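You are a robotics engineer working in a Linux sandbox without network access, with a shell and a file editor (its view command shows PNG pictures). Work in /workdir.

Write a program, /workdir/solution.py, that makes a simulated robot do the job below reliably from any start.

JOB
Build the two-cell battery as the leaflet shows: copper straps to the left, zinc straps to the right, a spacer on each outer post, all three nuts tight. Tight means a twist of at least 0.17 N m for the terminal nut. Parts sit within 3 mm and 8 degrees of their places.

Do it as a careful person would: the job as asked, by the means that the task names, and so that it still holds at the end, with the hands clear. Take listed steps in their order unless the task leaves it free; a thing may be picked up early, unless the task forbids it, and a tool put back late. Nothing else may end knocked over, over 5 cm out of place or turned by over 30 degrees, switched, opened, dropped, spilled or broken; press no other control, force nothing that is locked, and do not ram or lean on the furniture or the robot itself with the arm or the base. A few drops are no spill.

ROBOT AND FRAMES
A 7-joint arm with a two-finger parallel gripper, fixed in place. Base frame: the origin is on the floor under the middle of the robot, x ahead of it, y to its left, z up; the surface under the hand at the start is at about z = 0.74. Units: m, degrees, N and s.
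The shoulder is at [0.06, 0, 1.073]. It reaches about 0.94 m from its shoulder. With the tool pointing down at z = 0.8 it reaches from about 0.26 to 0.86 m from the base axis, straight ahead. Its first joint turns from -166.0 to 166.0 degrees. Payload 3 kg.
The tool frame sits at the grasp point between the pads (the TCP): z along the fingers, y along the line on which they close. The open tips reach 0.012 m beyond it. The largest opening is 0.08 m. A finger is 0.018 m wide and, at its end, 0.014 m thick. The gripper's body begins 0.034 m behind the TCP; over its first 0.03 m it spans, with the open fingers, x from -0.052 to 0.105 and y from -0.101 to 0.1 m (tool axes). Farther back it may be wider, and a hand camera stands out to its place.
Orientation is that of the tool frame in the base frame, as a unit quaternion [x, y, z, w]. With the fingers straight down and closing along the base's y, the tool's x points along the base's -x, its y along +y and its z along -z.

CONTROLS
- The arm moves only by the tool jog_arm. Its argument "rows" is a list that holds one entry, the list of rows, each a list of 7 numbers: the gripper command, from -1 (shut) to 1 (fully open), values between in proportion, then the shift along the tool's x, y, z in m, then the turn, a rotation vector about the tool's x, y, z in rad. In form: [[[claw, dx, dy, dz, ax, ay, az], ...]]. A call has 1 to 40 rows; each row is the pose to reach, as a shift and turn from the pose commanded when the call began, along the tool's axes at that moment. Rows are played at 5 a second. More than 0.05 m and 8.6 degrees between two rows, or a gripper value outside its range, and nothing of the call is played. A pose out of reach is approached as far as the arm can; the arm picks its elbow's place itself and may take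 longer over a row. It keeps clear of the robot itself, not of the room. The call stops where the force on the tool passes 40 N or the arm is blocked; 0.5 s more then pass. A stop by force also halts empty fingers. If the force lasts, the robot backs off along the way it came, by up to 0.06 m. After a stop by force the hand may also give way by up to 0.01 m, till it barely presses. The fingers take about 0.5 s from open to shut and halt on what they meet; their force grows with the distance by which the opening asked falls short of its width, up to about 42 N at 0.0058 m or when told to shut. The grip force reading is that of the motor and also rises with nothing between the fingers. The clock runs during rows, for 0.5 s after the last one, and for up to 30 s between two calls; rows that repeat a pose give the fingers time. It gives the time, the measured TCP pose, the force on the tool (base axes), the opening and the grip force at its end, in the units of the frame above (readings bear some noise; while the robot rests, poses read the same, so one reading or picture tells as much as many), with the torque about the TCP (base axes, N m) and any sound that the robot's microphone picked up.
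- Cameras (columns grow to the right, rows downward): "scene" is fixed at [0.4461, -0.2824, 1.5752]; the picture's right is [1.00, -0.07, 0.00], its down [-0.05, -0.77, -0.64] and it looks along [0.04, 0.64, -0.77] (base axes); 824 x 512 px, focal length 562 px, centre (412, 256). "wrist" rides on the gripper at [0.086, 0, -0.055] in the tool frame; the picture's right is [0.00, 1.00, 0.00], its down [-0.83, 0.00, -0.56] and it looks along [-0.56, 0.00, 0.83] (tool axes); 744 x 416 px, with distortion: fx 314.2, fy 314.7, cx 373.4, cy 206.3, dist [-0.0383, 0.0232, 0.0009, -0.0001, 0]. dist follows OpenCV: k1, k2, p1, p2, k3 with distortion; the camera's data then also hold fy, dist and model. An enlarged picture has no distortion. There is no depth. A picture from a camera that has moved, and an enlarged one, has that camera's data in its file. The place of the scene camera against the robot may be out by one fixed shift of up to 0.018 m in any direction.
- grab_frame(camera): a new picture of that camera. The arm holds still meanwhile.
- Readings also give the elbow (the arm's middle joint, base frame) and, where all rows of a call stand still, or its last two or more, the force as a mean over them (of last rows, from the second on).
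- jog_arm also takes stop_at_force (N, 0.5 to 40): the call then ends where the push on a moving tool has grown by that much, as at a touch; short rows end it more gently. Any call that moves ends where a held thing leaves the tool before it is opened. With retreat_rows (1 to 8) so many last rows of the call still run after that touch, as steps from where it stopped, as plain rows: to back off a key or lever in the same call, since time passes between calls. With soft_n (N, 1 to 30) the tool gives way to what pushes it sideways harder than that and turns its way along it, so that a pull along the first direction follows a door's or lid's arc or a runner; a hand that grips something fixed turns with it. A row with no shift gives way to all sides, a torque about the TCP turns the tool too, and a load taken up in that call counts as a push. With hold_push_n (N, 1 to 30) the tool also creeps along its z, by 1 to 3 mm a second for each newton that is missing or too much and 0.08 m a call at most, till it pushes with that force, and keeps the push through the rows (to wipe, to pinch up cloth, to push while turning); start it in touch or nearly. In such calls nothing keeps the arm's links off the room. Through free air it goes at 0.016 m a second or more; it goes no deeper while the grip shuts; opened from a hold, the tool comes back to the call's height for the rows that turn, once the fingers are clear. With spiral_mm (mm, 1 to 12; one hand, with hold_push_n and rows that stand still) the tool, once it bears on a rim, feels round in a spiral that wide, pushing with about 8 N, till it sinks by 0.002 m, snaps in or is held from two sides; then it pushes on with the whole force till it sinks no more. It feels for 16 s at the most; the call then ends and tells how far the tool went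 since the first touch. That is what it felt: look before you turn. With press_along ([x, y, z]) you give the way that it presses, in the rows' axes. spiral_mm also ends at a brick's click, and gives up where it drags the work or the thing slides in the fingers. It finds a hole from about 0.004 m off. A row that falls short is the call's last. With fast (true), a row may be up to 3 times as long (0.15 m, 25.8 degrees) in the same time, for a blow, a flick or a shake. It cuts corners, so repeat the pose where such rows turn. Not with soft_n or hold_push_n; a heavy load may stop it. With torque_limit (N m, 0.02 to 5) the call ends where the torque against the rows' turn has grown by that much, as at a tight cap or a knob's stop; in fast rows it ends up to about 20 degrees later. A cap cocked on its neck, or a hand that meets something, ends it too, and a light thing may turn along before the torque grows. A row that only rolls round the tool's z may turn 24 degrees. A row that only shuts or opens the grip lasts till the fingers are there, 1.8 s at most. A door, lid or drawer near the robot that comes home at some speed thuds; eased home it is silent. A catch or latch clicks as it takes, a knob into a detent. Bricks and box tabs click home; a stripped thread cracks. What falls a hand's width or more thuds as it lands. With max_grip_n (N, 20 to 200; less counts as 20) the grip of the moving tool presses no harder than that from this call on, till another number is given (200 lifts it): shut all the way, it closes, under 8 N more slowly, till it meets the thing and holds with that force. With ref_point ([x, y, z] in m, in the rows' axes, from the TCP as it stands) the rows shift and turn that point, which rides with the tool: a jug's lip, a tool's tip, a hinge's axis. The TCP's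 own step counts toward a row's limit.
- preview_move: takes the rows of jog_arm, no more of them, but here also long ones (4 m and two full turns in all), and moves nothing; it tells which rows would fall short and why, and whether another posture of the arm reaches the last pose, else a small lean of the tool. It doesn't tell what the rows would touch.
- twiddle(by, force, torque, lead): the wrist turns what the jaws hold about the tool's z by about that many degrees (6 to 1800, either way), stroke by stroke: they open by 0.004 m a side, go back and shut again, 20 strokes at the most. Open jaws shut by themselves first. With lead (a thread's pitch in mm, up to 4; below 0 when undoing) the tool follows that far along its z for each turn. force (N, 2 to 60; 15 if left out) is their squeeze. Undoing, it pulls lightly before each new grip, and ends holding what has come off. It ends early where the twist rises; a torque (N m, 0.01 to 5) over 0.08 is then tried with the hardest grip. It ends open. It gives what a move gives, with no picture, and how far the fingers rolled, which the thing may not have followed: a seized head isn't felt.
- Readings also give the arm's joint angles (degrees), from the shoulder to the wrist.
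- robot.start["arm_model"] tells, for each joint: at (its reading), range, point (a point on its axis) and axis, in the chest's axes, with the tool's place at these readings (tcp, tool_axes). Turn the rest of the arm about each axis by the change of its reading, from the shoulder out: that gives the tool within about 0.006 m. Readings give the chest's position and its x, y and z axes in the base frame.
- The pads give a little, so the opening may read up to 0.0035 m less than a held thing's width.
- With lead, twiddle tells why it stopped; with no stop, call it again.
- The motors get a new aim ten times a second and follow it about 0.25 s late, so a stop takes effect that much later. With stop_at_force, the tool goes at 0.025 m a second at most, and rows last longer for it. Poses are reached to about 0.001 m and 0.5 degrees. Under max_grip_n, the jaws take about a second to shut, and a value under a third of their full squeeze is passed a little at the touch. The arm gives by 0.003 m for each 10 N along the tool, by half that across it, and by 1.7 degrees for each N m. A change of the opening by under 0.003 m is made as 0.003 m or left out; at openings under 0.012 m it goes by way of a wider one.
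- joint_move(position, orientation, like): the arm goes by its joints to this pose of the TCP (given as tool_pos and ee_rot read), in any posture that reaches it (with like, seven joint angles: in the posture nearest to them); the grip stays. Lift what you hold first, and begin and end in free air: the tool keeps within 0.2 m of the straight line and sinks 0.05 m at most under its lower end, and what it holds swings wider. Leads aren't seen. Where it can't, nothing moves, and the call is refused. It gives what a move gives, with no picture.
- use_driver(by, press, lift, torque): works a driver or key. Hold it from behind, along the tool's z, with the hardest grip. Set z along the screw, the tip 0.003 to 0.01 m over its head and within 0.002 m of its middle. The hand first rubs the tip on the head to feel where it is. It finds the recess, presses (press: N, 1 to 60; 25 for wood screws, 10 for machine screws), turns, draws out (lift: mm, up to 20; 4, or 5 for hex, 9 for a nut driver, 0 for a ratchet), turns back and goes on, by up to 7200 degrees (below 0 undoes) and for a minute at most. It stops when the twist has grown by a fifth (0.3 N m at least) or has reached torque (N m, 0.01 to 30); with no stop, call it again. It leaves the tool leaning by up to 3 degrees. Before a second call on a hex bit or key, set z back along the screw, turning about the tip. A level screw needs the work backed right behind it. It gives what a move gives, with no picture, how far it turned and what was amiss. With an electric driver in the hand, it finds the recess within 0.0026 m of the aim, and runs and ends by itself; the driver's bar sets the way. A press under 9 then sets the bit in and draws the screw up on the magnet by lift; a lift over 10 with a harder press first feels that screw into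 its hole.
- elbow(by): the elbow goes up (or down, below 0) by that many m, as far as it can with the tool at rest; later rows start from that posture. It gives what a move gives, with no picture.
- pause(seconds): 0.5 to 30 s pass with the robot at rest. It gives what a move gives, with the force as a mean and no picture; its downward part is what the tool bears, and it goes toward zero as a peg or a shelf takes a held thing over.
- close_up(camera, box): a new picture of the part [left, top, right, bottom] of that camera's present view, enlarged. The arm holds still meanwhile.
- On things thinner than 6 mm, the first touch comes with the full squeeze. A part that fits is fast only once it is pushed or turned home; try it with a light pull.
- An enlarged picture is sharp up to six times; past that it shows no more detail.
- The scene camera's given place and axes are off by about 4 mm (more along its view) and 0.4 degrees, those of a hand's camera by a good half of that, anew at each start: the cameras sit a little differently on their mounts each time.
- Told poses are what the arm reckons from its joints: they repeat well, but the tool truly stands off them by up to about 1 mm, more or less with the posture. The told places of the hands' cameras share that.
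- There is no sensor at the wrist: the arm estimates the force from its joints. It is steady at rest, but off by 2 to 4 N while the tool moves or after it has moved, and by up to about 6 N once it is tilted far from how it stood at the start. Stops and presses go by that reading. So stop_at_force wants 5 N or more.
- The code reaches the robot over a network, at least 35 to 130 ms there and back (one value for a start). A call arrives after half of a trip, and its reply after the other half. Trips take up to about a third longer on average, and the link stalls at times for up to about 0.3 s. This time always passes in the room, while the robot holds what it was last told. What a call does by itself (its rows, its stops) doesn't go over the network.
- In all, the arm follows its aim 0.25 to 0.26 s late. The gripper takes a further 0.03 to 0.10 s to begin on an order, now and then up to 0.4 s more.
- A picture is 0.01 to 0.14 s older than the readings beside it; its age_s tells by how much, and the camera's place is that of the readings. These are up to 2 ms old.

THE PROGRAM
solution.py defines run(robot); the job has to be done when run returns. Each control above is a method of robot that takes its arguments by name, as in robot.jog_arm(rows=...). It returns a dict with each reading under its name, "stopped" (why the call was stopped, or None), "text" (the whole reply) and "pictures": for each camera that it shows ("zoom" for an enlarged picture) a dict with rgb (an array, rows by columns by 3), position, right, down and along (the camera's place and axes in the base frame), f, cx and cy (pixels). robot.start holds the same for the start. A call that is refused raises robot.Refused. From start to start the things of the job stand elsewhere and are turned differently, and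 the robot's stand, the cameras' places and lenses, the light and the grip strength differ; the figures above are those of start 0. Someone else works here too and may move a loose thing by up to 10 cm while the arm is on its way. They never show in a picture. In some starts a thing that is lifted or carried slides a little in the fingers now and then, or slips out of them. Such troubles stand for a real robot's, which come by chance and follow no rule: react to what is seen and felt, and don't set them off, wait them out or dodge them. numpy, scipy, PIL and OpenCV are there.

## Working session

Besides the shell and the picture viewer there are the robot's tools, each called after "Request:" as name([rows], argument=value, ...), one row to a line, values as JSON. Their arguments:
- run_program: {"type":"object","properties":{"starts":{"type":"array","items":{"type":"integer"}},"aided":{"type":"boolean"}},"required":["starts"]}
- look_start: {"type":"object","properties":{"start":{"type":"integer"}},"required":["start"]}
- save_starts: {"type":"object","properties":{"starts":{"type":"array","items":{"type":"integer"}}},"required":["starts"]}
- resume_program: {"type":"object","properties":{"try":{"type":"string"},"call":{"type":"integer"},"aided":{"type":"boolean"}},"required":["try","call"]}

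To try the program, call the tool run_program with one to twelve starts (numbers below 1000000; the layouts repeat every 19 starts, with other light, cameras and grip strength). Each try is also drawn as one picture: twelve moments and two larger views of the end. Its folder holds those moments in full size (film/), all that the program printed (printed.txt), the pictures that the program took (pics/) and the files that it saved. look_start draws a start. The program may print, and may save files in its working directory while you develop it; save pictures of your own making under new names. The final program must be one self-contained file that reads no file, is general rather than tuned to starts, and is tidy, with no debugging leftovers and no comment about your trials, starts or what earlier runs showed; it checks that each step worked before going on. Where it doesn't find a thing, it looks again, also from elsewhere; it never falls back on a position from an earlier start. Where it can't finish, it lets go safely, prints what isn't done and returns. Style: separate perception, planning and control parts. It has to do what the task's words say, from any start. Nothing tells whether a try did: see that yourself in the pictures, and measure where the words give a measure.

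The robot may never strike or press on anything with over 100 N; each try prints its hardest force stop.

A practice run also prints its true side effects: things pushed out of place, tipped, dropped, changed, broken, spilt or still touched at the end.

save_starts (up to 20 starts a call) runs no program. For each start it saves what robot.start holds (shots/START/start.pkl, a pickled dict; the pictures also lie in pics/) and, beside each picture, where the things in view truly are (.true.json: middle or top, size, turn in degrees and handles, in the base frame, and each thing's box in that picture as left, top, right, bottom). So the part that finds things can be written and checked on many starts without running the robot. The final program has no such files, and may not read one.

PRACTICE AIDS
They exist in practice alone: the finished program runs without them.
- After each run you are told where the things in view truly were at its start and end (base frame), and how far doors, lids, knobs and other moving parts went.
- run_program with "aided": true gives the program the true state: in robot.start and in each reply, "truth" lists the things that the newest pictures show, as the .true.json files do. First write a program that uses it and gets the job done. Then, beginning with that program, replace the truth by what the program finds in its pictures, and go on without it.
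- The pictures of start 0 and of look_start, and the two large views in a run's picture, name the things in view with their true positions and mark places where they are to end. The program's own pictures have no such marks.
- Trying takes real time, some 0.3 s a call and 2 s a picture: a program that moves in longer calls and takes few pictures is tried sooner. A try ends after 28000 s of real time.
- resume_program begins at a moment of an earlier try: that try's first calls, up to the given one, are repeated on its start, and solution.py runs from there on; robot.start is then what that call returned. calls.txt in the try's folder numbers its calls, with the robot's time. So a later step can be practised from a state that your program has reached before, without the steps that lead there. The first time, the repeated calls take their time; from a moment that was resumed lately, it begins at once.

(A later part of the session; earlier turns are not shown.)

```bash
cd /workdir; cat dev/src/25_scene.py dev/src/30_vision.py
```

```text
# ======================================================================================
# What is known of the scene
# ======================================================================================

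@dataclass(eq=False)
class Thing:
    shape: Shape
    pose: np.ndarray


@dataclass
class Scene:
    """The table's origin is the middle of its near edge, and its x points away."""
    table: np.ndarray
    table_size: np.ndarray
    things: list = field(default_factory=list)

    def all(self, shape):
        return [thing for thing in self.things if thing.shape is shape]

    def besides(self, *left_out):
        return [(t.shape, t.pose) for t in self.things if t not in left_out]


class Ground:
    """Height map of the table and what stands on it, widened by several margins.

    Whatever clears the map can also be lifted straight up. Beyond the table there may
    be walls, except on the robot's side.
    """
    CELL = 0.002
    MARGINS = np.array([0.002, 0.004, 0.008, 0.014, 0.022], np.float32)

    def __init__(self, scene, without=()):
        self.frame = invert(scene.table @ pose((-0.2, -0.7, 0.0)))
        heights = np.full((int(1.2 / self.CELL), int(1.4 / self.CELL)), 2.0, np.float32)
        self.shape = heights.shape
        depth, half = scene.table_size / [1, 2]
        heights[:round((0.2 + depth) / self.CELL),
                round((0.7 - half) / self.CELL):round((0.7 + half) / self.CELL)] = TABLE_Z
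        heights[:round(0.17 / self.CELL)] = TABLE_Z
        for thing in scene.things:
            if thing not in without:
                points = apply(thing.pose, thing.shape.skin)
                np.maximum.at(heights.ravel(), self.cells(points), points[:, 2])
        discs = [cv2.getStructuringElement(cv2.MORPH_ELLIPSE, (2 * round(m / self.CELL) + 1,) * 2)
                 for m in self.MARGINS]
        self.maps = np.stack([cv2.dilate(heights, disc).ravel() for disc in discs], axis=1)

    def cells(self, points):
        frame = self.frame.astype(points.dtype)
        xy = (points[..., :2] @ frame[:2, :2].T + frame[:2, 3]) / self.CELL
        row, column = (np.clip(xy[..., k].astype(np.int32), 0, self.shape[k] - 1) for k in (0, 1))
        return row * self.shape[1] + column

    def height(self, points, level=0):
        return self.maps[self.cells(points), level]

    def headroom(self, T, points):
        """For each pose and margin, the least height of the points over the map."""
        room = []
        for first in range(0, len(T), 128):
            placed = apply(T[first:first + 128].astype(np.float32), points)
            room.append((placed[..., 2:] - self.maps[self.cells(placed)]).min(axis=1))
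        return np.concatenate(room)


# ======================================================================================
# Perception: pictures, and matching shapes to them
# ======================================================================================

# A tint is log(R/G), log(B/G), counted from that of the table top. The tints of a material
# lie within some width of a line between two ends.
TINTS = {
    "table": ((-0.02, 0.02), (0.01, -0.01), 0.045),
    "brass": ((0.20, -0.50), (0.42, -1.05), 0.10),
    "copper": ((0.50, -0.33), (0.90, -0.70), 0.08),
    "clay": ((0.20, -0.20), (0.24, -0.26), 0.045),
    "steel": ((0.09, -0.09), (0.16, -0.18), 0.05),
    "paper": ((0.11, -0.11), (0.16, -0.16), 0.05),
    "wood": ((0.33, -0.38), (0.46, -0.54), 0.06),
    "dark wood": ((0.28, -0.15), (0.45, -0.32), 0.06),
    "red": ((0.55, -0.12), (1.10, -0.17), 0.09),
}
DIRECTIONS = 8


class Camera:
    """What has been learnt about the wrist camera: its seat and its colour cast."""

    def __init__(self):
        self.seat = pose()
        self.cast = np.zeros(2, np.float32)


class View:
    """One undistorted picture. Hidden marks the pixels that the fingers cover."""

    def __init__(self, picture, camera, fingers=()):
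        self.rgb = np.asarray(picture["rgb"], np.uint8)
        axes = np.column_stack([picture["right"], picture["down"], picture["along"]])
        self.told = pose(picture["position"], Rotation.from_matrix(axes).as_matrix())
        self.f = float(picture["f"])
        self.centre = np.array([picture["cx"], picture["cy"]], np.float32) - 0.5
        self.camera = camera
        self.height, self.width = self.rgb.shape[:2]
        self.hidden = np.zeros((self.height, self.width), np.uint8)
        for corners in fingers:
            uv = np.clip(self.project(corners)[0], -1e4, 1e4).astype(np.int32)
            cv2.fillConvexPoly(self.hidden, cv2.convexHull(uv), 1)
        self.maps = {}

    @property
    def pose(self):
        return self.told @ self.camera.seat

    @property
    def eye(self):
        return self.pose[:3, 3]

    def pixels(self, local):
        depth = np.maximum(local[..., 2], 1e-3)
        return local[..., :2] * (self.f / depth)[..., None] + self.centre, depth

    def project(self, points):
        return self.pixels(apply(invert(self.pose), points))

    def cells(self, uv):
        """Flat pixel indices, and whether the scene shows there."""
        u, v = np.rint(uv[..., 0]), np.rint(uv[..., 1])
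        inside = (u >= 2) & (u < self.width - 2) & (v >= 2) & (v < self.height - 2)
        index = np.where(inside, v * self.width + u, 0).astype(np.int32)
        return index, inside & (self.hidden.ravel()[index] == 0)

    @property
    def logs(self):
        return np.log(cv2.GaussianBlur(self.rgb.astype(np.float32), (0, 0), 0.7) + 8.0)

    @cached_property
    def tint(self):
        logs = self.logs
        return cv2.GaussianBlur(logs[..., ::2] - logs[..., 1:2], (0, 0), 0.7)

    @cached_property
    def slopes(self):
        """Colour gradients along u and v, in units of the picture's own noise."""
        channels = np.dstack([self.logs.mean(axis=2), self.tint])
        du, dv = (cv2.Sobel(channels, cv2.CV_32F, *d, scale=0.125) for d in ((1, 0), (0, 1)))
        noise = np.median(np.linalg.norm(du[::3, ::3], axis=2))
        return du / (2.5 * noise + 0.004), dv / (2.5 * noise + 0.004)

    def edge_strength(self, du, dv, nu, nv):
        across, along = du * nu + dv * nv, du * nv - dv * nu
        across, along = (np.sqrt(np.einsum("...c,...c", g, g)) for g in (across, along))
        return np.maximum(across - along, 0.0)

    def edge_map(self, spread):
        """For each direction of an edge's normal: is there one within spread pixels?"""
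        if spread not in self.maps:
            disc = cv2.getStructuringElement(cv2.MORPH_ELLIPSE, (2 * spread + 1,) * 2)
            layers = []
            for nu, nv, _ in heading(np.arange(DIRECTIONS) * 180.0 / DIRECTIONS).tolist():
                strength = self.edge_strength(*self.slopes, nu, nv)
                layer = cv2.dilate(strength ** 2 / (strength ** 2 + 4.0), disc)
                layers.append(cv2.GaussianBlur(layer, (0, 0), 0.5 * spread + 0.3))
            layers = np.maximum(np.array(layers) - 0.5 * np.mean(layers, axis=0), 0.0)
            self.maps[spread] = (255 * layers).astype(np.uint8).reshape(DIRECTIONS, -1)
        return self.maps[spread]

    def likeness(self, material):
        """How much each pixel looks like the material, from 0 to 255."""
        if material not in self.maps:
            first, last, width = map(np.float32, TINTS[material])
            line, off = last - first, self.tint - self.camera.cast - first
            off -= np.clip(off @ line / (line @ line), 0, 1)[..., None] * line
            far = (off[..., 0] ** 2 + off[..., 1] ** 2) / width ** 2
            self.maps[material] = (255 / (1 + far ** 2)).astype(np.uint8)
        return self.maps[material]


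@dataclass
class Fit:
    pose: np.ndarray
    quality: float
    seen: float


def visible_edges(shape, T, view, others):
    """Points and tangents, in the base frame, of the edges that the view shows."""
    eye = apply(invert(T), view.eye)
    rows = shape.fine_edges
    rays = unit(eye - rows[:, 0])
    rows = rows[np.einsum("nkc,nc->nk", rows[:, 2:], rays).max(axis=1) > 0.05]
    sides = np.concatenate([piece.outline(eye, shape.step) for piece in shape.pieces])
    points = apply(T, np.concatenate([rows[:, 0], sides]))
    tangents = np.concatenate([rows[:, 1], np.tile(UP, (len(sides), 1))]) @ T[:3, :3].T
    shown = view.cells(view.project(points)[0])[1]
    total = len(points)
    points, tangents = points[shown], tangents[shown]
    rays = unit(view.eye - points)
    free = np.ones(len(points), bool)
    for other, place in [(shape, T), *others]:
        to_other = apply(place, other.middle) - points
        if (np.linalg.norm(np.cross(to_other, rays), axis=1) < other.size).any():
            free &= ~other.blocks(apply(invert(place), points), rays @ place[:3, :3])
    return points[free], tangents[free], free.sum() / max(total, 1)


def edge_candidates(view, points, tangents, pivot, reach, keep=5):
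    """Looks across each edge point for edges in the picture.

    Gives their offsets and weights, the size of a pixel, and how a small shift and a
    turn about the pivot move the point across its edge. All lengths are metres there.
    """
    uv, depth = view.project(points)
    along = unit(view.project(points + 1e-4 * tangents)[0] - uv)
    normal = np.column_stack([along[:, 1], -along[:, 0]])
    pixel = depth / view.f
    slant = -np.einsum("nc,nc->n", normal, uv - view.centre) / view.f
    across = np.column_stack([normal, slant]) @ view.pose[:3, :3].T
    jacobian = np.hstack([across, np.cross(points - pivot, across)])
    half = int(np.clip(reach / np.median(pixel), 3, 90))
    offsets = np.arange(-half, half + 1, dtype=np.float32)
    where = (uv[:, None] + normal[:, None] * offsets[:, None]).astype(np.float32)
    du, dv = (cv2.remap(s, where, None, cv2.INTER_LINEAR) for s in view.slopes)
    strength = view.edge_strength(du, dv, normal[:, None, :1], normal[:, None, 1:])
    strength *= view.cells(where)[1]
    a, b, c = strength[:, :-2], strength[:, 1:-1], strength[:, 2:]
    weight = np.where((b > a) & (b >= c), b ** 2 / (b ** 2 + 2.0), 0.0)
    exact = offsets[1:-1] + np.clip(0.5 * (a - c) / np.minimum(a - 2 * b + c, -1e-6), -1, 1)
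    best = np.argsort(-weight, axis=1)[:, :keep]
    return (np.take_along_axis(exact, best, 1) * pixel[:, None],
            np.take_along_axis(weight, best, 1), pixel, jacobian)


def fit_shape(shape, guess, views, slack, reach, frame=np.eye(3), others=(), pivot=None):
    """Moves a shape till its edges lie on those of the pictures.

    Slack holds the expected errors of the guess: three shifts and three turns along the
    axes of the frame, about the pivot. Reach is how far off an edge may be at first.
    """
    pivot = shape.middle if pivot is None else pivot
    root = np.kron(np.eye(2), frame) * np.r_[slack[:3], np.radians(slack[3:])]
    prior = np.linalg.inv(root @ root.T)
    random = np.random.default_rng(0)
    T, moved, quality, seen = guess, np.zeros(6), 0.0, 0.0
    for width, starts in ((reach, 40), (reach / 2.5, 12), (reach / 6, 1), (0.0, 0)):
        centre = apply(T, pivot)
        edges = [(v, *visible_edges(shape, T, v, others)) for v in views]
        found = [edge_candidates(v, p, t, centre, width) for v, p, t, _ in edges if len(p) > 5]
        if not found:
            return Fit(guess, 0.0, 0.0)
        offset, weight, pixel, J = (np.concatenate(column) for column in zip(*found))
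        sharp = np.hypot(0.6 * pixel, 0.00008)[:, None]
        if not starts:
            quality = (weight * np.exp(-0.125 * (offset / sharp) ** 2)).max(axis=1).mean()
            seen = sum(share for *_, share in edges)
            break
        x = random.normal(size=(starts, 6)) @ root.T
        x *= np.minimum(1.0, 0.4 * width / np.sqrt(((x @ J.T) ** 2).mean(axis=1)))[:, None]
        x[0] = 0.0
        for blur in width * np.array([0.25, 0.17, 0.12, 0.08, 0.05, 0.03, 0.015, 0.0, 0.0]):
            sigma = np.hypot(sharp, blur)
            miss = offset - (x @ J.T)[..., None]
            vote = weight * np.exp(-0.5 * (miss / sigma) ** 2)
            mass = vote.sum(axis=2) + 0.15
            scale = 0.3 / (mass * sigma[:, 0] ** 2)
            H = np.einsum("kn,ni,nj->kij", (mass - 0.15) * scale, J, J, optimize=True) + prior
            g = ((vote * miss).sum(axis=2) * scale) @ J - (x + moved) @ prior
            x += np.linalg.solve(H, g[..., None])[..., 0]
        cost = 0.5 * np.einsum("ki,ij,kj->k", x + moved, prior, x + moved)
        step = x[np.argmax(0.3 * np.log(mass).sum(axis=1) - cost)]
        moved += step
        R = Rotation.from_rotvec(step[3:]).as_matrix()
        T = pose(centre + step[:3] - R @ centre, R) @ T
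    return Fit(T, float(quality), float(seen))


def calibrate(camera, base, views):
    """Finds the camera's true seat from views of the base. Gives the base's pose."""
    marks = []
    for view in views:
        fit = fit_shape(BASE, base, [view], (0.003, 0.003, 0.003, 0.5, 0.5, 0.8), 0.009)
        if fit.quality > 0.4:
            points = visible_edges(BASE, fit.pose, view, ())[0][::5]
            marks.append((view, apply(invert(fit.pose), points), view.project(points)[0]))
    if len(marks) < len(views):
        return None

    def poses(x):
        x = x * [*[0.002] * 3, *[0.004] * 3, 0.02, 0.02, 0.0003, 5.0]
        seat = pose(x[:3], Rotation.from_rotvec(x[3:6]).as_matrix())
        return seat, at_height(base, TABLE_Z) @ pose(x[6:9], turn(UP, x[9]))

    def misses(x):
        seat, place = poses(x)
        rows = [x]
        for view, local, seen in marks:
            uv, depth = view.pixels(apply(invert(view.told @ seat) @ place, local))
            miss = (uv - seen) * depth[:, None] / view.f
            rows.append(miss.ravel() / (0.0001 * np.sqrt(len(local))))
        return np.concatenate(rows)

    camera.seat, base = poses(least_squares(misses, np.zeros(10), diff_step=1e-3).x)
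    return base
```

```bash
cd /workdir; cat dev/src/35_search.py dev/src/40_planning.py
```

```text
# ======================================================================================
# Perception: finding the table and the things on it
# ======================================================================================

def blue_pixels(view):
    blueness = cv2.GaussianBlur(view.tint[..., 1] - view.tint[..., 0], (0, 0), 2.0)
    return (blueness > np.percentile(blueness, 90) - 0.11) & (view.hidden == 0)


def find_table(views):
    """The rectangle round the blue table top, as an empty scene. None if there is none."""
    cell = 0.005
    ticks = np.arange(-1.3, 1.3, cell)
    floor = grid(ticks, ticks, [TABLE_Z])
    blue = np.zeros(len(floor), bool)
    for view in views:
        uv, depth = view.project(floor)
        index, shown = view.cells(uv)
        blue |= shown & (depth > 0.05) & blue_pixels(view).ravel()[index]
    mask = cv2.morphologyEx(blue.reshape(len(ticks), -1).astype(np.uint8), cv2.MORPH_OPEN,
                            np.ones((7, 7), np.uint8))
    count, labels, stats, _ = cv2.connectedComponentsWithStats(
        cv2.dilate(mask, np.ones((9, 9), np.uint8)))
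    if count < 2:
        return None
    top = floor[((labels == 1 + stats[1:, cv2.CC_STAT_AREA].argmax()) & (mask > 0)).ravel()]
    middle, size, angle = cv2.minAreaRect(top[:, :2].astype(np.float32))
    middle = np.r_[middle, 0.0]
    quarters = round((bearing(middle) - angle) / 90.0)
    size, angle = np.roll(size, quarters) + cell, angle + 90.0 * quarters
    return Scene(pose(middle - heading(angle) * size[0] / 2, turn(UP, angle)), size)


def in_pieces(function, poses, size=2000):
    return np.concatenate([function(poses[k:k + size]) for k in range(0, len(poses), size)])


def colour_match(cores, poses, views):
    """For a stack of poses: how much the views show each material at its points."""
    total, weight = np.zeros(len(poses)), np.zeros(len(poses))
    for view in views:
        relative = (invert(view.pose) @ poses).astype(np.float32)
        for material in [material for material in cores if material in TINTS]:
            index, shown = view.cells(view.pixels(apply(relative, cores[material]))[0])
            total += (view.likeness(material).ravel()[index] * shown).mean(axis=1)
            weight += shown.mean(axis=1)
    return total / 255 / (weight + 0.3)


def edge_match(shape, poses, views, tolerance, most=60):
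    """For a stack of poses: how well the views show the shape's edges near there."""
    edges = shape.coarse_edges[::1 + len(shape.coarse_edges) // most].astype(np.float32)
    total, weight = np.zeros(len(poses)), np.zeros(len(poses))
    for view in views:
        uv, depth = view.project(apply(poses, shape.middle))
        margin = view.f * shape.size / depth
        near = (np.abs(uv - view.centre) < view.centre.max() + margin[:, None]).all(axis=1)
        if not near.any():
            continue
        relative = (invert(view.pose) @ poses[near]).astype(np.float32)
        eye = -np.einsum("nji,nj->ni", relative[:, :3, :3], relative[:, :3, 3])
        facing = np.any([eye @ edges[:, k].T > (edges[:, k] * edges[:, 0]).sum(axis=1)
                         for k in (2, 3)], axis=0)
        sides = shape.body.outline(eye, 6 * shape.step).astype(np.float32)
        points = np.concatenate([apply(relative, edges[:, 0]), apply(relative, sides)], axis=1)
        tangents = np.concatenate([edges[:, 1], np.tile(np.float32(UP), (sides.shape[1], 1))])
        t = tangents @ np.swapaxes(relative[:, :3, :3], 1, 2)
        du, dv = (t[..., k] * points[..., 2] - t[..., 2] * points[..., k] for k in (0, 1))
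        direction = np.rint(np.arctan2(du, -dv) * (DIRECTIONS / np.pi)).astype(int) % DIRECTIONS
        index, shown = view.cells(view.pixels(points)[0])
        facing = np.hstack([facing, np.ones(sides.shape[:2], bool)])
        spread = tolerance * view.f / np.median(depth[near])
        found = view.edge_map(2 if spread < 3.2 else 5)[direction, index]
        count = np.maximum(facing.sum(axis=1), 1)
        total[near] += (found * (shown & facing)).sum(axis=1) / count
        weight[near] += (shown & facing).sum(axis=1) / count
    return total / 255 / (weight + 0.5)


def clashes(shape, poses, scene):
    """Which poses would put the shape's body inside a thing that is already known."""
    core = shape.cores[shape.body.material]
    inside = np.zeros((len(poses), len(core)), bool)
    for other, place in scene.besides():
        near = np.linalg.norm(apply(poses, shape.middle) - apply(place, other.middle),
                              axis=1) < shape.size + other.size
        nests = getattr(other.body, "bore", 0.0) > getattr(shape.body, "radius", 1.0)
        if near.any() and not nests:
            inside[near] |= other.distance(apply(invert(place) @ poses[near], core)) < 0.0005
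    return inside.mean(axis=1) > 0.45


def distinct(shape, poses, scores, count, apart):
    """Indices of the best poses that differ from one another by some distance."""
    marks = [shape.middle, 2 * shape.middle] + ([] if shape.round else [shape.size * EX])
    marks, chosen, scores = apply(poses, np.array(marks)), [], scores.copy()
    while len(chosen) < count and scores.max() > 0:
        chosen.append(scores.argmax())
        scores[np.linalg.norm(marks - marks[chosen[-1]], axis=2).max(axis=1) < apart] = 0
    return chosen


def colour_at(piece, points, views):
    """How much the views show the piece's colour round each of the points."""
    total, seen = np.zeros(len(points)), np.full(len(points), 0.3)
    breadth = np.median(np.ptp(piece.hull(0.01), axis=0))
    for view in views:
        uv, depth = view.project(points)
        index, shown = view.cells(uv)
        if shown.any():
            blur = 1 + int(0.6 * breadth * view.f / np.median(depth[shown]))
            total += cv2.blur(view.likeness(piece.material), (blur, blur)).ravel()[index] * shown
            seen += shown
    return total / 255 / seen


def resting_poses(shape, stance, spots, views, tolerance, most):
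    """Poses of a shape that rests in the stance, turned any way, on some of the spots."""
    turns = np.arange(0.0, 360.0, np.degrees(min(1.6 * tolerance / shape.size, 0.8)))
    rotations = turn(UP, [0.0] if shape.round and abs(stance[2, 2]) > 0.99 else turns) @ stance
    mark = shape.pieces[shape.mark]
    places = spots - UP * ((shape.hull - mark.middle) @ stance[2]).min()
    if mark.material in TINTS:
        colour = colour_at(mark, places, views)
        best = np.argsort(-colour)[:most // len(rotations)]
        places = places[best[colour[best] > 0.08]]
    return pose(places[:, None] - rotations @ mark.middle, rotations).reshape(-1, 4, 4)


def guesses(shape, stances, spots, views, scene, tolerance, count):
    """The most likely rough poses of a shape."""
    poses = np.concatenate([resting_poses(shape, stance, spots, views, tolerance,
                                          100000 // len(stances)) for stance in stances])
    if not len(poses):
        return []
    first = in_pieces(lambda T: edge_match(shape, T, views, tolerance, most=24) if shape is JAR
                      else colour_match(shape.cores, T, views), poses)
    poses = poses[np.argsort(-first)[:15000]]
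    poses = poses[~clashes(shape, poses, scene)][:5000]
    if not len(poses):
        return []
    scores = in_pieces(lambda T: edge_match(shape, T, views, tolerance, most=100)
                       * (0.3 + colour_match(shape.cores, T, views)), poses)
    return poses[distinct(shape, poses, scores, count, 0.5 * shape.size)]


def find_leaflet(views, scene):
    """The leaflet faces the robot and leans back. Its white margin borders on the table."""
    half, stance = LEAFLET.body.high[1], turn(EY, LEAFLET_LEAN)
    across, up = np.linspace(-half + 0.01, half - 0.01, 8), np.linspace(0.02, 0.14, 3)
    margin = np.r_[grid([0.0], across, [0.007]), grid([0.0], [0.007 - half, half - 0.007], up)]
    border = np.r_[grid([0.0], across, [-0.012]), grid([0.0], [-0.012 - half, half + 0.012], [0.02])]
    depth, width = scene.table_size
    places = grid(np.arange(0.2, depth, 0.008), np.arange(half - width / 2, width / 2 - half, 0.008),
                  [TABLE_Z])
    poses = scene.table @ pose(places[:, None], turn(UP, np.arange(-30.0, 31.0, 2.0)) @ stance)
    poses = poses.reshape(-1, 4, 4)
    scores = in_pieces(lambda T: colour_match({"paper": margin}, T, views)
                       * colour_match({"table": border}, T, views), poses)
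    if scores.max() < 0.2:
        return None
    return Thing(LEAFLET, poses[scores.argmax()])


def upright(T, pivot):
    """The pose stood upright by the least turn about a point of the thing."""
    axis = unit(np.cross(T[:3, 2], UP))
    R = turn(axis, lean(T)) @ T[:3, :3]
    return pose(apply(T, pivot) - R @ pivot, R)


def best_views(shape, T, views, count):
    """The views that show the most of a thing, and largest."""
    def worth(view):
        uv, depth = view.project(apply(T, shape.hull[::7]))
        return view.cells(uv)[1].mean() ** 2 * view.f / np.median(depth)
    return sorted(views, key=worth, reverse=True)[:count]


def locate(shape, guess, views, others, error=0.003):
    """Refines a rough pose. A thing counts as level unless a leaning pose fits clearly better."""
    views = best_views(shape, guess, views, 4)
    yaw = np.degrees(error / shape.size) if not shape.round else 0.01
    level = Fit(guess, 0.0, 0.0)
    if lean(guess) < 30:
        level = fit_shape(shape, upright(guess, shape.middle), views,
                          (error, error, 0.0005, 0.1, 0.1, yaw), 3 * error, others=others)
        if shape not in PARTS:
            return level
    tilt = np.degrees(min(error / shape.size, 0.2))
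    free = fit_shape(shape, guess, views, (error, error, 0.003, tilt, tilt, tilt), 3 * error,
                     others=others)
    return free if free.quality > level.quality + 0.05 else level


def stances(shape, anyhow):
    """How a thing may rest: as it is put out for the job, or anyhow after a fall."""
    if not anyhow:
        return turn(EY, [0.0, 25.0, 90.0] if shape is NUT else [0.0])
    if shape.round:
        return turn(EY, [0.0, 25.0] if shape is SPACER else [0, 25, 65, 90, 115, 155, 180])
    roll = np.degrees(np.arccos((shape.body.radius - shape.lug.radius) / STRAP_REACH))
    rolls = np.r_[roll, -roll, np.arange(0.0, 360.0, 45.0)]
    return np.concatenate([turn(EY, [0.0, 180.0]), turn(EY, 90.0) @ turn(UP, rolls),
                           *[turn(EY, tilt) @ turn(UP, rolls[:2]) for tilt in (65.0, 115.0)]])


def search(shape, views, scene, near=None, anyhow=False, count=5):
    """Fits of the shape to the views, the best first. Near is a point and a radius."""
    tolerance = 0.003 if shape in PARTS else 0.007
    depth, width = scene.table_size
    spots = apply(scene.table, grid(np.arange(0.0, depth, 1.4 * tolerance),
                                    np.arange(-width / 2, width / 2, 1.4 * tolerance), [TABLE_Z]))
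    if near:
        spots = spots[span(spots, near[0]) < near[1]]
    if shape in (NUT, SPACER) or anyhow:
        supports = Ground(scene, [t for t in scene.things if t.shape not in (BASE, BOARD, BLOCK)])
        raised = np.column_stack([spots[:, :2], supports.height(spots, 2 if shape is ROD else 0)])
        spots = np.r_[spots, raised[np.abs(raised[:, 2] - TABLE_Z - 0.025) < 0.02]]
    elif shape is ROD:
        spots[:, 2] += BLOCK_HOLES[0, 2]
    rough = guesses(shape, stances(shape, anyhow), spots, views, scene, tolerance, count)
    fits = [locate(shape, T, views, scene.besides(), tolerance) for T in rough]
    fits = [fit for fit in fits if fit.quality > 0.45 and fit.seen > 0.5]
    return sorted(fits, key=lambda fit: -fit.quality * (
        1.0 + colour_match(shape.cores, fit.pose[None], views)[0]))


# ======================================================================================
# Planning: reach, clearance, routes, places to look from
# ======================================================================================

SHOULDER = np.array([0.06, 0.0, 1.073])
ARM_STRETCH, WRIST_OFFSET, WRIST_TO_TOOL = 0.719, 0.088, 0.207
ROLL_MIDDLE, ROLL_RANGE = 45.0, 154.0
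MOST_TILT = 56.0
WIDEST = 0.08
PAD_HALF, PAD_BACK, PAD_TIP = 0.009, -0.008, 0.012
CAMERA_MOUNT = pose((0.086, 0.0, -0.055), turn(EY, -34.2) @ turn(UP, 90.0))
CARRY_Z = TABLE_Z + 0.14
BACK_OFF = 0.055

HAND = [Box("hand", (-0.022, -0.102, -0.060), (0.022, 0.102, -0.034)),
        Box("hand", (-0.031, -0.102, -0.105), (0.031, 0.102, -0.060)),
        Box("hand", (-0.052, -0.018, -0.090), (-0.022, 0.018, -0.044)),
        Box("hand", (0.070, -0.017, -0.110), (0.107, 0.017, -0.048)),
        Box("hand", (0.022, -0.017, -0.110), (0.070, 0.017, -0.075))]
WRIST = Tube("hand", 0.058, -0.26, -0.105)
HAND_POINTS = np.concatenate([box.hull(0.011) for box in HAND] + [WRIST.hull(0.02)])


def fingers(shut, wide):
    """Boxes that hold the fingers at all openings from shut to wide."""
    boxes = []
    for half, inner, outer, back, front in ((PAD_HALF, 0.0, 0.0145, PAD_BACK, PAD_TIP),
                                            (0.0100, 0.004, 0.022, -0.020, PAD_BACK),
                                            (0.0110, 0.006, 0.028, -0.036, -0.020)):
        near, far = shut / 2 + inner, wide / 2 + outer
        boxes += [Box("hand", (-half, near, back), (half, far, front)),
                  Box("hand", (-half, -far, back), (half, -near, front))]
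    return boxes


def hand_rotation(yaw, pitch=0.0):
    """Fingers down, camera looking along yaw; pitch swings the fingers that way too."""
    return turn(UP, yaw) @ turn(EY, -np.asarray(pitch, float)) @ np.diag([-1.0, 1.0, -1.0])


def azimuth(point):
    return bearing(point - SHOULDER)


def backed_off(T, distance=BACK_OFF):
    return T @ pose((0.0, 0.0, -distance))


def swing_and_yaw(T):
    """The hand's swing away from straight down, and its yaw within the wrist's range."""
    z = T[..., :3, 2]
    swing = unit(np.cross(z, UP)) * np.arccos(np.clip(-z[..., 2:], -1.0, 1.0))
    level = Rotation.from_rotvec(-swing).as_matrix() @ T[..., :3, :3]
    return swing, wrap(bearing(-level[..., 0]), azimuth(T[..., :3, 3]) + ROLL_MIDDLE)


def posture_cost(T):
    """How awkward a stack of tool poses is for the arm; infinite if out of reach."""
    z, place = T[:, :3, 2], T[:, :3, 3]
    flange = place - WRIST_TO_TOOL * z - SHOULDER
    axial = (flange * z).sum(axis=1)
    radial = np.linalg.norm(flange - axial[:, None] * z, axis=1)
    spare = ARM_STRETCH - np.hypot(axial, radial - WRIST_OFFSET)
    roll = np.abs(swing_and_yaw(T)[1] - azimuth(place) - ROLL_MIDDLE)
    tilt = 180.0 - lean(T)
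    cost = ((tilt / 30.0) ** 2 + 2.0 * np.maximum(1.0 - spare / 0.02, 0.0) ** 2
            + np.maximum(roll - 135.0, 0.0) / 15.0)
    barred = (spare < 0.002) | (roll > ROLL_RANGE) | (tilt > MOST_TILT) | (
        span(place, SHOULDER) < 0.25)
    return np.where(barred, np.inf, cost)


def crowding(T, ground, shut, wide):
    """How tight it is for the hand at a stack of poses; infinite if it would hit."""
    tips = np.concatenate([box.hull(0.005) for box in fingers(shut, wide)])
    tight_tips = ground.headroom(T, tips) < [0.0002, 0.001, 0.0015, 0.0015, 0.0015]
    tight_body = ground.headroom(T, HAND_POINTS) < [0.0, 0.002, 0.005, 0.009, 0.014]
    cost = tight_tips @ [0.0, 2.0, 0.5, 0.1, 0.0] + tight_body @ [0.0, 0.0, 3.0, 1.0, 0.3]
    return np.where(tight_tips[:, 0] | tight_body[:, 1], np.inf, cost)


def blend(start, goal, shares, turns):
    """Poses between two, with separate progress for the place and for the rotation."""
    (swing0, yaw0), (swing1, yaw1) = swing_and_yaw(start), swing_and_yaw(goal)
    swing = Rotation.from_rotvec(swing0 + np.outer(turns, swing1 - swing0)).as_matrix()
    place = start[:3, 3] + np.outer(shares, goal[:3, 3] - start[:3, 3])
    return pose(place, swing @ hand_rotation(yaw0 + turns * (yaw1 - yaw0)))


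def route(start, goal, scene, ground, load=np.zeros((0, 3))):
    """Legs that go up, across and down, clear of all things. None if there is no way."""
    tips = [box.hull(0.01) for box in fingers(0.0, WIDEST)]
    points = np.concatenate([HAND_POINTS, load, *tips])
    s = np.linspace(0.0, 1.0, 61)
    detour = apply(scene.table, (0.15, 0.0, 0.0)) - (start[:3, 3] + goal[:3, 3]) / 2
    ways = []
    for bow, (begin, end) in itertools.product((0.0, 0.5, 1.0), ((0, 1), (0, 0.5), (0.5, 1))):
        path = blend(start, goal, s, np.clip((s - begin) / (end - begin), 0.0, 1.0))
        path = shifted(path, bow * np.outer(np.sin(np.pi * s), detour * [1, 1, 0]))
        over_parts = CARRY_Z - apply(path, points)[..., 2].min(axis=1)
        over_ground = 0.012 - ground.headroom(path, points)[:, 2]
        need = path[:, 2, 3] + np.maximum(over_parts, over_ground)
        need = np.minimum(np.maximum.accumulate(need), np.maximum.accumulate(need[::-1])[::-1])
        path[:, 2, 3] = np.maximum(need, path[:, 2, 3])
        if path[:, 2, 3].max() < 1.35 and np.isfinite(posture_cost(path[3:-3])).all():
            ways.append((path[:, 2, 3].max() + 0.05 * bow, len(ways), path))
            if over_ground.max() < over_parts.max() + 0.02:
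                break
    if not ways:
        return None
    path = min(ways)[2]
    return [np.array([start, path[0]]), path, np.array([path[-1], goal])]


def vantage(point, distance, ground, yaw=None, slant=15.0):
    """A free tool pose from which the camera looks at the point, near that yaw and slant."""
    yaw = azimuth(point) if yaw is None else yaw
    turns, slants = grid(np.arange(-180.0, 180.0, 15.0), np.arange(0.0, 61.0, 7.5)).T
    eye = hand_rotation(yaw + turns, slants - 34.2) @ CAMERA_MOUNT[:3, :3]
    T = pose(point - distance * eye[..., 2], eye) @ invert(CAMERA_MOUNT)
    cost = 0.3 * posture_cost(T) + np.abs(turns) / 40.0 + np.abs(slants - slant) / 10.0
    tips = np.concatenate([box.hull(0.01) for box in fingers(0.0, WIDEST)])
    cost[ground.headroom(T, np.concatenate([HAND_POINTS, tips]))[:, -1] < 0.02] = np.inf
    return T[cost.argmin()] if np.isfinite(cost.min()) else None
```

```bash
cd /workdir; cat dev/src/50_arm.py dev/src/60_job.py dev/harness.py dev/tools.py dev/build.py; cat solution.py
```

```text
# ======================================================================================
# Control: the arm and its camera
# ======================================================================================

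class Setback(Exception):
    """A step went wrong in a way that a new look and another try may mend."""


def separation(A, B):
    """Distance and angle between poses."""
    between = np.swapaxes(A[..., :3, :3], -1, -2) @ B[..., :3, :3]
    return (np.linalg.norm(A[..., :3, 3] - B[..., :3, 3], axis=-1),
            np.degrees(Rotation.from_matrix(between).magnitude()))


def paced(leg, stride):
    """Poses along a leg, a row apart, that start and end gently."""
    distance, angle = separation(leg[:-1], leg[1:])
    effort = np.r_[0.0, np.cumsum(np.maximum(distance / stride, angle / 7.5) + 1e-9)]
    if effort[-1] < 0.002:
        return leg[:0]
    count = int(np.ceil(effort[-1]))
    pace = np.ones(1) if effort[-1] < 0.3 else np.r_[0.3, 0.7, np.ones(count - 1), 0.7, 0.3]
    marks = np.minimum(np.cumsum(pace) / pace.sum(), 1.0) * effort[-1]
    place = np.column_stack([np.interp(marks, effort, leg[:, k, 3]) for k in range(3)])
    return pose(place, Slerp(effort, Rotation.from_matrix(leg[:, :3, :3]))(marks).as_matrix())


class Arm:
    """Moves the tool through poses in the base frame, and takes pictures."""

    def __init__(self, robot):
        self.robot = robot
        self.camera = Camera()
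        self.note(robot.start)
        self.aim = self.tool
        self.opening = WIDEST
        self.holding = False
        lens = robot.start["pictures"]["wrist"]
        self.lens = lens["f"], np.array([lens["cx"], lens["cy"]])
        self.picture_size = np.array(lens["rgb"].shape[1::-1])

    def note(self, reply):
        self.reply = reply
        self.tool = pose(reply["tool_pos"], Rotation.from_quat(reply["ee_rot"]).as_matrix())
        self.width = reply["width"]
        return reply["stopped"]

    def rows(self, poses, start):
        relative = invert(start) @ poses
        claw = np.full(len(poses), np.clip(2.0 * self.opening / WIDEST - 1.0, -1.0, 1.0))
        turns = Rotation.from_matrix(relative[:, :3, :3]).as_rotvec()
        return [np.column_stack([claw, relative[:, :3, 3], turns]).tolist()]

    def play(self, poses, **options):
        """Plays poses as rows. Gives the reason if the arm stopped on the way."""
        for first in range(0, len(poses), 40):
            batch = poses[first:first + 40]
            stopped = self.note(self.robot.jog_arm(rows=self.rows(batch, self.aim), **options))
            distance, angle = separation(self.tool, batch[-1])
            astray = distance > 0.002 or angle > 1.5
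            self.aim = self.tool if stopped or astray else batch[-1]
            if self.holding and "left the tool" in (stopped or ""):
                self.holding = False
                raise Setback("the part slipped out of the fingers")
            if stopped or distance > 0.01 or angle > 5.0:
                return stopped or "the pose was not reached"
        return None

    def move(self, goal, stride=0.03, **options):
        return self.play(paced(np.array([self.aim, goal]), stride), **options)

    def follow(self, legs):
        up, across, down = legs
        rows = np.concatenate([paced(up, 0.025), paced(across, 0.04), paced(down, 0.03)])
        stopped = self.play(rows)
        if stopped:
            raise Setback(f"the arm stopped on its way: {stopped}")

    def open(self, opening):
        self.opening, self.holding = min(opening, WIDEST), False
        self.play(self.aim[None])

    def shut(self, force):
        self.opening = 0.0
        self.play(self.aim[None], max_grip_n=force)
        return self.width

    def look(self, points=None):
        """A picture that is enlarged to hold the given points, or else the whole view."""
        low, high = np.zeros(2), self.picture_size
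        if points is not None:
            local = apply(invert(self.tool @ CAMERA_MOUNT), points)
            uv = local[:, :2] / np.maximum(local[:, 2:], 0.01) * self.lens[0] + self.lens[1]
            uv = np.clip(uv, 0, self.picture_size)
            size = np.clip(np.ptp(uv, axis=0) + 16, self.picture_size / 6, self.picture_size)
            low = np.clip((uv.min(axis=0) + uv.max(axis=0) - size) / 2, 0, high - size)
            high = low + size
        reply = self.robot.close_up(camera="wrist", box=[float(v) for v in (*low, *high)])
        corners = [grid(*zip(np.add(box.low, -0.0007), np.add(box.high, 0.0007)))
                   for box in fingers(self.width, self.width)]
        return View(reply["pictures"]["zoom"], self.camera, [apply(self.tool, c) for c in corners])


# ======================================================================================
# Control: keeping track of the scene
# ======================================================================================

KIT = {BLOCK: 1, BOARD: 1, SLEEVE: 2, POT: 2, ROD: 2, NUT: 3, SPACER: 2, JAR: 2}


class Lookout:
    """Moves the camera about and keeps the scene up to date."""

    def __init__(self, arm):
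        self.arm = arm
        self.scene = None
        self.base = None

    def travel(self, goal, load=np.zeros((0, 3)), ground=None):
        legs = route(self.arm.aim, goal, self.scene, ground or Ground(self.scene), load)
        if legs is None:
            raise Setback("there is no clear way")
        self.arm.follow(legs)

    def view_of(self, point, distance, ground, **preferred):
        goal = vantage(point, distance, ground, **preferred)
        if goal is None:
            raise Setback("there is no room to look from")
        self.travel(goal, ground=ground)
        return self.arm.look()

    def overview(self, direction):
        """From high up: the table, the light's colour and the leaflet."""
        high = pose(SHOULDER + 0.42 * heading(direction) + 0.18 * UP, hand_rotation(direction, -8))
        shares = np.linspace(0.0, 1.0, 20)
        self.arm.play(paced(blend(self.arm.aim, high, shares, shares), 0.04))
        view = self.arm.look()
        self.arm.camera.cast = np.median(view.tint[blue_pixels(view)], axis=0)
        scene = find_table([view])
        leaflet = scene and scene.table_size.min() > 0.5 and find_leaflet([view], scene)
        if leaflet:
            scene.things.append(leaflet)
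            self.scene = scene

    def sweep(self, turned=0.0):
        """Views that together show all of the table that the arm can reach."""
        ground, table = Ground(self.scene), self.scene.table
        side = 0.27 * self.scene.table_size[1]
        points = [(0.15, -side), (0.15, 0.0), (0.15, side), (0.38, side), (0.38, 0.0), (0.38, -side)]
        return [self.view_of(apply(table, (x, y, TABLE_Z + 0.02)), 0.36, ground,
                             yaw=bearing(table[:3, 0]) + turned) for x, y in points]

    def find_base(self, views):
        """Finds the base, and looks at it from three sides to calibrate the camera."""
        fits = search(BASE, views, self.scene, count=3)
        if not fits:
            raise Setback("the base is not to be seen")
        base = Thing(BASE, fits[0].pose)
        self.scene.things.append(base)
        ground, middle, more = Ground(self.scene), base.pose[:3, 3], []
        for turned in (-85.0, 0.0, 85.0):
            self.travel(pose(middle + 0.23 * UP, hand_rotation(azimuth(middle) + turned)),
                        ground=ground)
            more.append(self.arm.look())
        for _ in range(2):
            base.pose = calibrate(self.arm.camera, base.pose, more)
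        self.base = base
        return more

    def take_stock(self, views, near=None, anyhow=False):
        """Searches the views for whatever is missing from the scene."""
        for shape, count in KIT.items():
            missing = count - len(self.scene.all(shape))
            if missing:
                for fit in search(shape, views, self.scene, near, anyhow, missing + 3):
                    if missing and not clashes(shape, fit.pose[None], self.scene)[0]:
                        self.scene.things.append(Thing(shape, fit.pose))
                        missing -= 1

    def survey(self):
        first = find_table([View(self.arm.robot.start["pictures"]["scene"], Camera())])
        direction = azimuth(apply(first.table, (first.table_size[0] / 2, 0, 0)))
        self.overview(direction)
        views = self.sweep()
        views += self.find_base(views)
        self.take_stock(views)


"""Development wrapper: logs calls, saves views, logs fits."""
import sys,time,pickle,cv2,numpy as np,os,resource
sys.path.insert(0,'/workdir/dev')
cv2.setNumThreads(1)
np.set_printoptions(precision=4,suppress=True,linewidth=200)
class Spy:
    def __init__(s,robot): s.r=robot; s.start=robot.start; s.Refused=robot.Refused; s.n=0; s.last=robot.start; s.truth=robot.start.get('truth'); s.t=robot.start['t']
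    def __getattr__(s,name):
        f=getattr(s.r,name)
        def call(**kw):
            r=f(**kw); s.n+=1
            if 'tool_pos' in r: s.last=r
            if r.get('truth'): s.truth=r['truth']
            if name not in('close_up','preview_move'):
                o={k:v for k,v in kw.items() if k!='rows'}
                extra={k:v for k,v in r.items() if k not in STD}
                print('#%d %s n=%d %s t=%.0f p=%s F=%s w=%.4f j=%s %s %s'%(s.n,name,len(kw.get('rows',[[]])[0]),o or '',r['t'],r['tool_pos'],r['wrist_force'],r['width'],[round(j) for j in r['joint angles']],r['stopped'] or '',extra or ''))
            return r
        return call
STD={'stopped','text','t','tool_pos','ee_rot','wrist_force','moment','width','grip_force','joint angles','elbow','chest position','chest axes','pictures','truth','scene','wrist','mean force',"joints allow a turn about the tool's z of"}
def setup(M,robot):
    sys.stdout=open('log.txt','w',buffering=1)
    spy=Spy(robot); look=M.Arm.look; count=[0]
    def logged(self,points=None):
        v=look(self,points); v.name='v%03d'%count[0]; count[0]+=1
        cv2.imwrite(v.name+'.png',v.rgb[:,:,::-1],[cv2.IMWRITE_PNG_COMPRESSION,1])
        pickle.dump(dict(position=v.told[:3,3],right=v.told[:3,0],down=v.told[:3,1],along=v.told[:3,2],f=v.f,cx=v.centre[0]+.5,cy=v.centre[1]+.5,tp=self.tool[:3,3],tR=self.tool[:3,:3],w=self.width,truth=spy.truth,seat=self.camera.seat,cast=self.camera.cast),open(v.name+'.pkl','wb'))
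        print('#%d look %s f=%.0f'%(spy.n,v.name,v.f)); return v
    M.Arm.look=logged
    return spy
def usage():
    u=resource.getrusage(resource.RUSAGE_SELF); return 'cpu %.0f s, mem %.0f MB'%(u.ru_utime+u.ru_stime,u.ru_maxrss/1024)
import sys,pickle,cv2,numpy as np,glob,time
sys.path.insert(0,'/workdir/dev')
import build
import main as M
from main import *
from mont import mont
np.set_printoptions(precision=4,suppress=True,linewidth=160)
def fingers_of(T,w):
    out=[]
    for s in(1,-1):
        for lo,hi in(((-.0095,0,-.008),(.0095,.0145,.0125)),):
            out.append(apply(T,grid([lo[0],hi[0]],s*(w/2+np.array([lo[1],hi[1]])),[lo[2],hi[2]])))
        out.append(apply(T,np.r_[grid([-.0105,.0105],s*(w/2+np.array([.005,.017])),[-.004]),grid([-.012,.012],s*(w/2+np.array([.008,.030])),[-.035])]))
    return out
def lv(name,cam):
    p=pickle.load(open(name+'.pkl','rb')); p['rgb']=cv2.imread(name+'.png')[:,:,::-1].copy()
    T=pose(p['tp'],p['tR']); v=View(p,cam,fingers_of(T,p['w'])); v.truth=p['truth']; v.tool=T; v.w=p['w']; return v
def draw(v,items,mask=True,gain=1.0):
    im=np.clip(v.rgb[:,:,::-1]*gain,0,255).astype(np.uint8).copy()
    if mask:
        cs,_=cv2.findContours(v.hidden,0,1); cv2.drawContours(im,cs,-1,(255,0,255),1)
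    for shape,T in items:
        P,t,_=visible_edges(shape,T,v,())
        for u,w in v.project(P)[0]: cv2.circle(im,(int(round(u)),int(round(w))),0 if v.f<400 else 1,(0,255,0),-1)
    return im
NAMES={'battery jar':JAR,'copper sleeve':SLEEVE,'porous pot':POT,'zinc rod':ROD,'spacer washer':SPACER,'terminal nut':NUT,'parts board':BOARD,'rod block':BLOCK}
def true_pose(t):
    s=NAMES[t['name']]; c=np.array(t['centre']); y=t['yaw']; c[2]=t['foot_top_z'][0]
    if s is SLEEVE: c=c+.01725*heading(y); y+=180
    if s is ROD: c=c-.026*heading(y)
    return s,pose(c,turn(UP,y))
BASES={1:(.492,.451,-45),14:(.494,.523,-45),9:(.564,.379,-45),7:(.344,-.458,-135)}
KEY={'jar':'battery jar','sleeve':'copper sleeve','pot':'porous pot','rod':'zinc rod','washer':'spacer washer','nut':'terminal nut'}
def centre_truth(v,name):
    return min((t for t in v.truth if t['name']==name),key=lambda t:np.linalg.norm(v.project(np.array(t['centre']))[0]-[v.width/2,v.height/2]))
def calibrated(s,pre='cal'):
    cam=Camera(); x,y,a=BASES[s]; B=pose([x,y,.74],turn(UP,a))
    vs=[lv(f'/workdir/runs/009_start{s}/{pre}{k}',cam) for k in range(3)]
    for _ in range(2): B=calibrate(cam,B,vs)
    return cam,B,vs
import glob
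src=''.join(open(f).read() for f in sorted(glob.glob('/workdir/dev/src/*.py'))).rstrip()+'\n'
open('/workdir/dev/main.py','w').write(src)
import sys,time,pickle; sys.path.insert(0,'/workdir/dev')
import harness, numpy as np
import main as M
from main import *
def run(robot):
    t0=time.time(); robot=harness.setup(M,robot)
    arm=Arm(robot); lo=Lookout(arm); lo.survey()
    print('survey',time.time()-t0,harness.usage())
    sc=lo.scene
    pickle.dump(dict(table=sc.table,size=sc.table_size,things=[(t.shape.name,t.pose) for t in sc.things],seat=arm.camera.seat,cast=arm.camera.cast),open('scene.pkl','wb'))
    for t in sc.things: print(t.shape.name,t.pose[:3,3],round(lean(t.pose)))
    rs=np.random.default_rng(int(abs(robot.start['tool_pos'][0])*1e4)); out=[]
    for k in range(40):
        az=azimuth(arm.aim[:3,3])+rs.uniform(-40,40); r=rs.uniform(.3,.92); a=rs.uniform(0,360); tilt=rs.uniform(0,55)
        T=pose(SHOULDER*[1,1,0]+r*heading(az)+UP*rs.uniform(.76,.9),turn(heading(a if r<.78 else az-90+rs.uniform(-50,50)),tilt)@hand_rotation(az+rs.uniform(-115,205)))
        s=np.linspace(0,1,12)[1:]; path=blend(arm.aim,T,s,s)
        rep=robot.preview_move(rows=arm.rows(path,arm.aim))
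        out.append((T,float(posture_cost(T[None])[0]),{k:v for k,v in rep.items() if k!='pictures'}))
    pickle.dump(out,open('prev.pkl','wb'))
    print(time.time()-t0)
```

```bash
cd /workdir; cat runs/010_start19/log.txt | cut -c1-260; ls runs/010_start19; cat runs/010_start24/log.txt | cut -c1-260; cat runs/010_start24/printed.txt | tail -20
```

```text
#1 jog_arm n=9  t=2 p=[0.4097, 0.2328, 1.2535] F=[0.2, 0.0, -1.2] w=0.0799 j=[22, -19, 10, 110, 3, 96, -3]  
#2 look v000 f=311
#3 jog_arm n=13  t=6 p=[0.6456, 0.0397, 1.0266] F=[0.1, 0.6, 0.1] w=0.0799 j=[10, 18, -3, 99, -11, 79, -34]  
#4 look v001 f=311
#5 jog_arm n=10  t=9 p=[0.47, 0.2157, 1.0276] F=[1.1, -0.1, -0.2] w=0.0799 j=[22, -1, 8, 124, -5, 76, -13]  
#6 look v002 f=311
#7 jog_arm n=10  t=11 p=[0.2951, 0.3907, 1.0275] F=[2.1, -0.2, -0.6] w=0.0799 j=[35, -2, 22, 125, 5, 76, 10]  
#8 look v003 f=311
#9 jog_arm n=9  t=14 p=[0.4579, 0.5531, 1.0275] F=[-0.2, 0.1, -1.1] w=0.0799 j=[42, 44, 19, 60, -9, 97, 14]  
#10 look v004 f=311
#11 jog_arm n=10  t=16 p=[0.6329, 0.3779, 1.0272] F=[0.5, 1.4, -0.6] w=0.0799 j=[27, 44, 13, 58, -12, 98, -7]  
#12 look v005 f=311
#13 jog_arm n=10  t=19 p=[0.7835, 0.1781, 1.0213] F=[-0.3, -0.1, -1.4] w=0.0799 j=[12, 55, 9, 40, -12, 96, -28]  
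#14 look v006 f=311
#15 jog_arm n=17  t=28 p=[0.5621, 0.3093, 0.9682] F=[1.2, -0.7, 0.5] w=0.0799 j=[28, 14, 3, 116, -1, 50, 86]  
#16 look v007 f=311
#17 jog_arm n=15  t=32 p=[0.5626, 0.309, 0.9683] F=[-0.4, 0.1, -1.4] w=0.0799 j=[20, 14, 12, 116, -4, 50, 2]  
#18 look v008 f=311
#19 jog_arm n=15  t=35 p=[0.5621, 0.3093, 0.9684] F=[-0.3, -0.7, -0.2] w=0.0799 j=[11, 15, 22, 116, -7, 50, -80]  
#20 look v009 f=311
survey 120.4989755153656 cpu 27 s, mem 336 MB
leaflet [0.635  0.5263 0.74  ] 36
base [0.5639 0.3089 0.74  ] 0
rod block [0.7724 0.1386 0.741 ] 0
parts board [0.4765 0.1902 0.7411] 0
copper sleeve [0.4231 0.455  0.7388] 0
copper sleeve [0.4004 0.6271 0.7409] 0
porous pot [0.6702 0.379  0.7423] 0
porous pot [0.5611 0.0084 0.7415] 0
zinc rod [0.7367 0.1459 0.7459] 0
zinc rod [0.7806 0.1739 0.7458] 0
nut [0.503  0.2389 0.7408] 0
nut [0.4508 0.3056 0.741 ] 0
nut [0.3295 0.3083 0.7408] 0
spacer [0.6047 0.217  0.7517] 0
jar [0.3538 0.4954 0.7399] 0
jar [0.3726 0.3676 0.7402] 0
161.72122168540955
calls.txt
film
film.png
log.txt
pics
prev.pkl
printed.txt
scene.pkl
solution.py
v000.pkl
v000.png
v001.pkl
v001.png
v002.pkl
v002.png
v003.pkl
v003.png
v004.pkl
v004.png
v005.pkl
v005.png
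v006.pkl
v006.png
v007.pkl
v007.png
v008.pkl
v008.png
v009.pkl
v009.png
#1 jog_arm n=9  t=2 p=[0.3688, 0.2846, 1.2528] F=[0.1, 1.8, -1.9] w=0.0800 j=[41, -19, 2, 111, 0, 96, 0]  
#2 look v000 f=311
  File "<frozen runpy>", line 203, in _run_module_as_main
  File "<frozen runpy>", line 88, in _run_code
  File "solution.py", line 7, in run
    arm=Arm(robot); lo=Lookout(arm); lo.survey()
                                     ~~~~~~~~~^^
  File "/workdir/dev/main.py", line 1202, in survey
    views = self.sweep()
  File "/workdir/dev/main.py", line 1168, in sweep
    return [self.view_of(apply(table, (x, y, TABLE_Z + 0.02)), 0.36, ground,
            ~~~~~~~~~~~~^^^^^^^^^^^^^^^^^^^^^^^^^^^^^^^^^^^^^^^^^^^^^^^^^^^^
                         yaw=bearing(table[:3, 0]) + turned) for x, y in points]
                         ^^^^^^^^^^^^^^^^^^^^^^^^^^^^^^^^^^^
  File "/workdir/dev/main.py", line 1147, in view_of
    self.travel(goal, ground=ground)
    ~~~~~~~~~~~^^^^^^^^^^^^^^^^^^^^^
  File "/workdir/dev/main.py", line 1140, in travel
    raise Setback("there is no clear way")
main.Setback: there is no clear way
```

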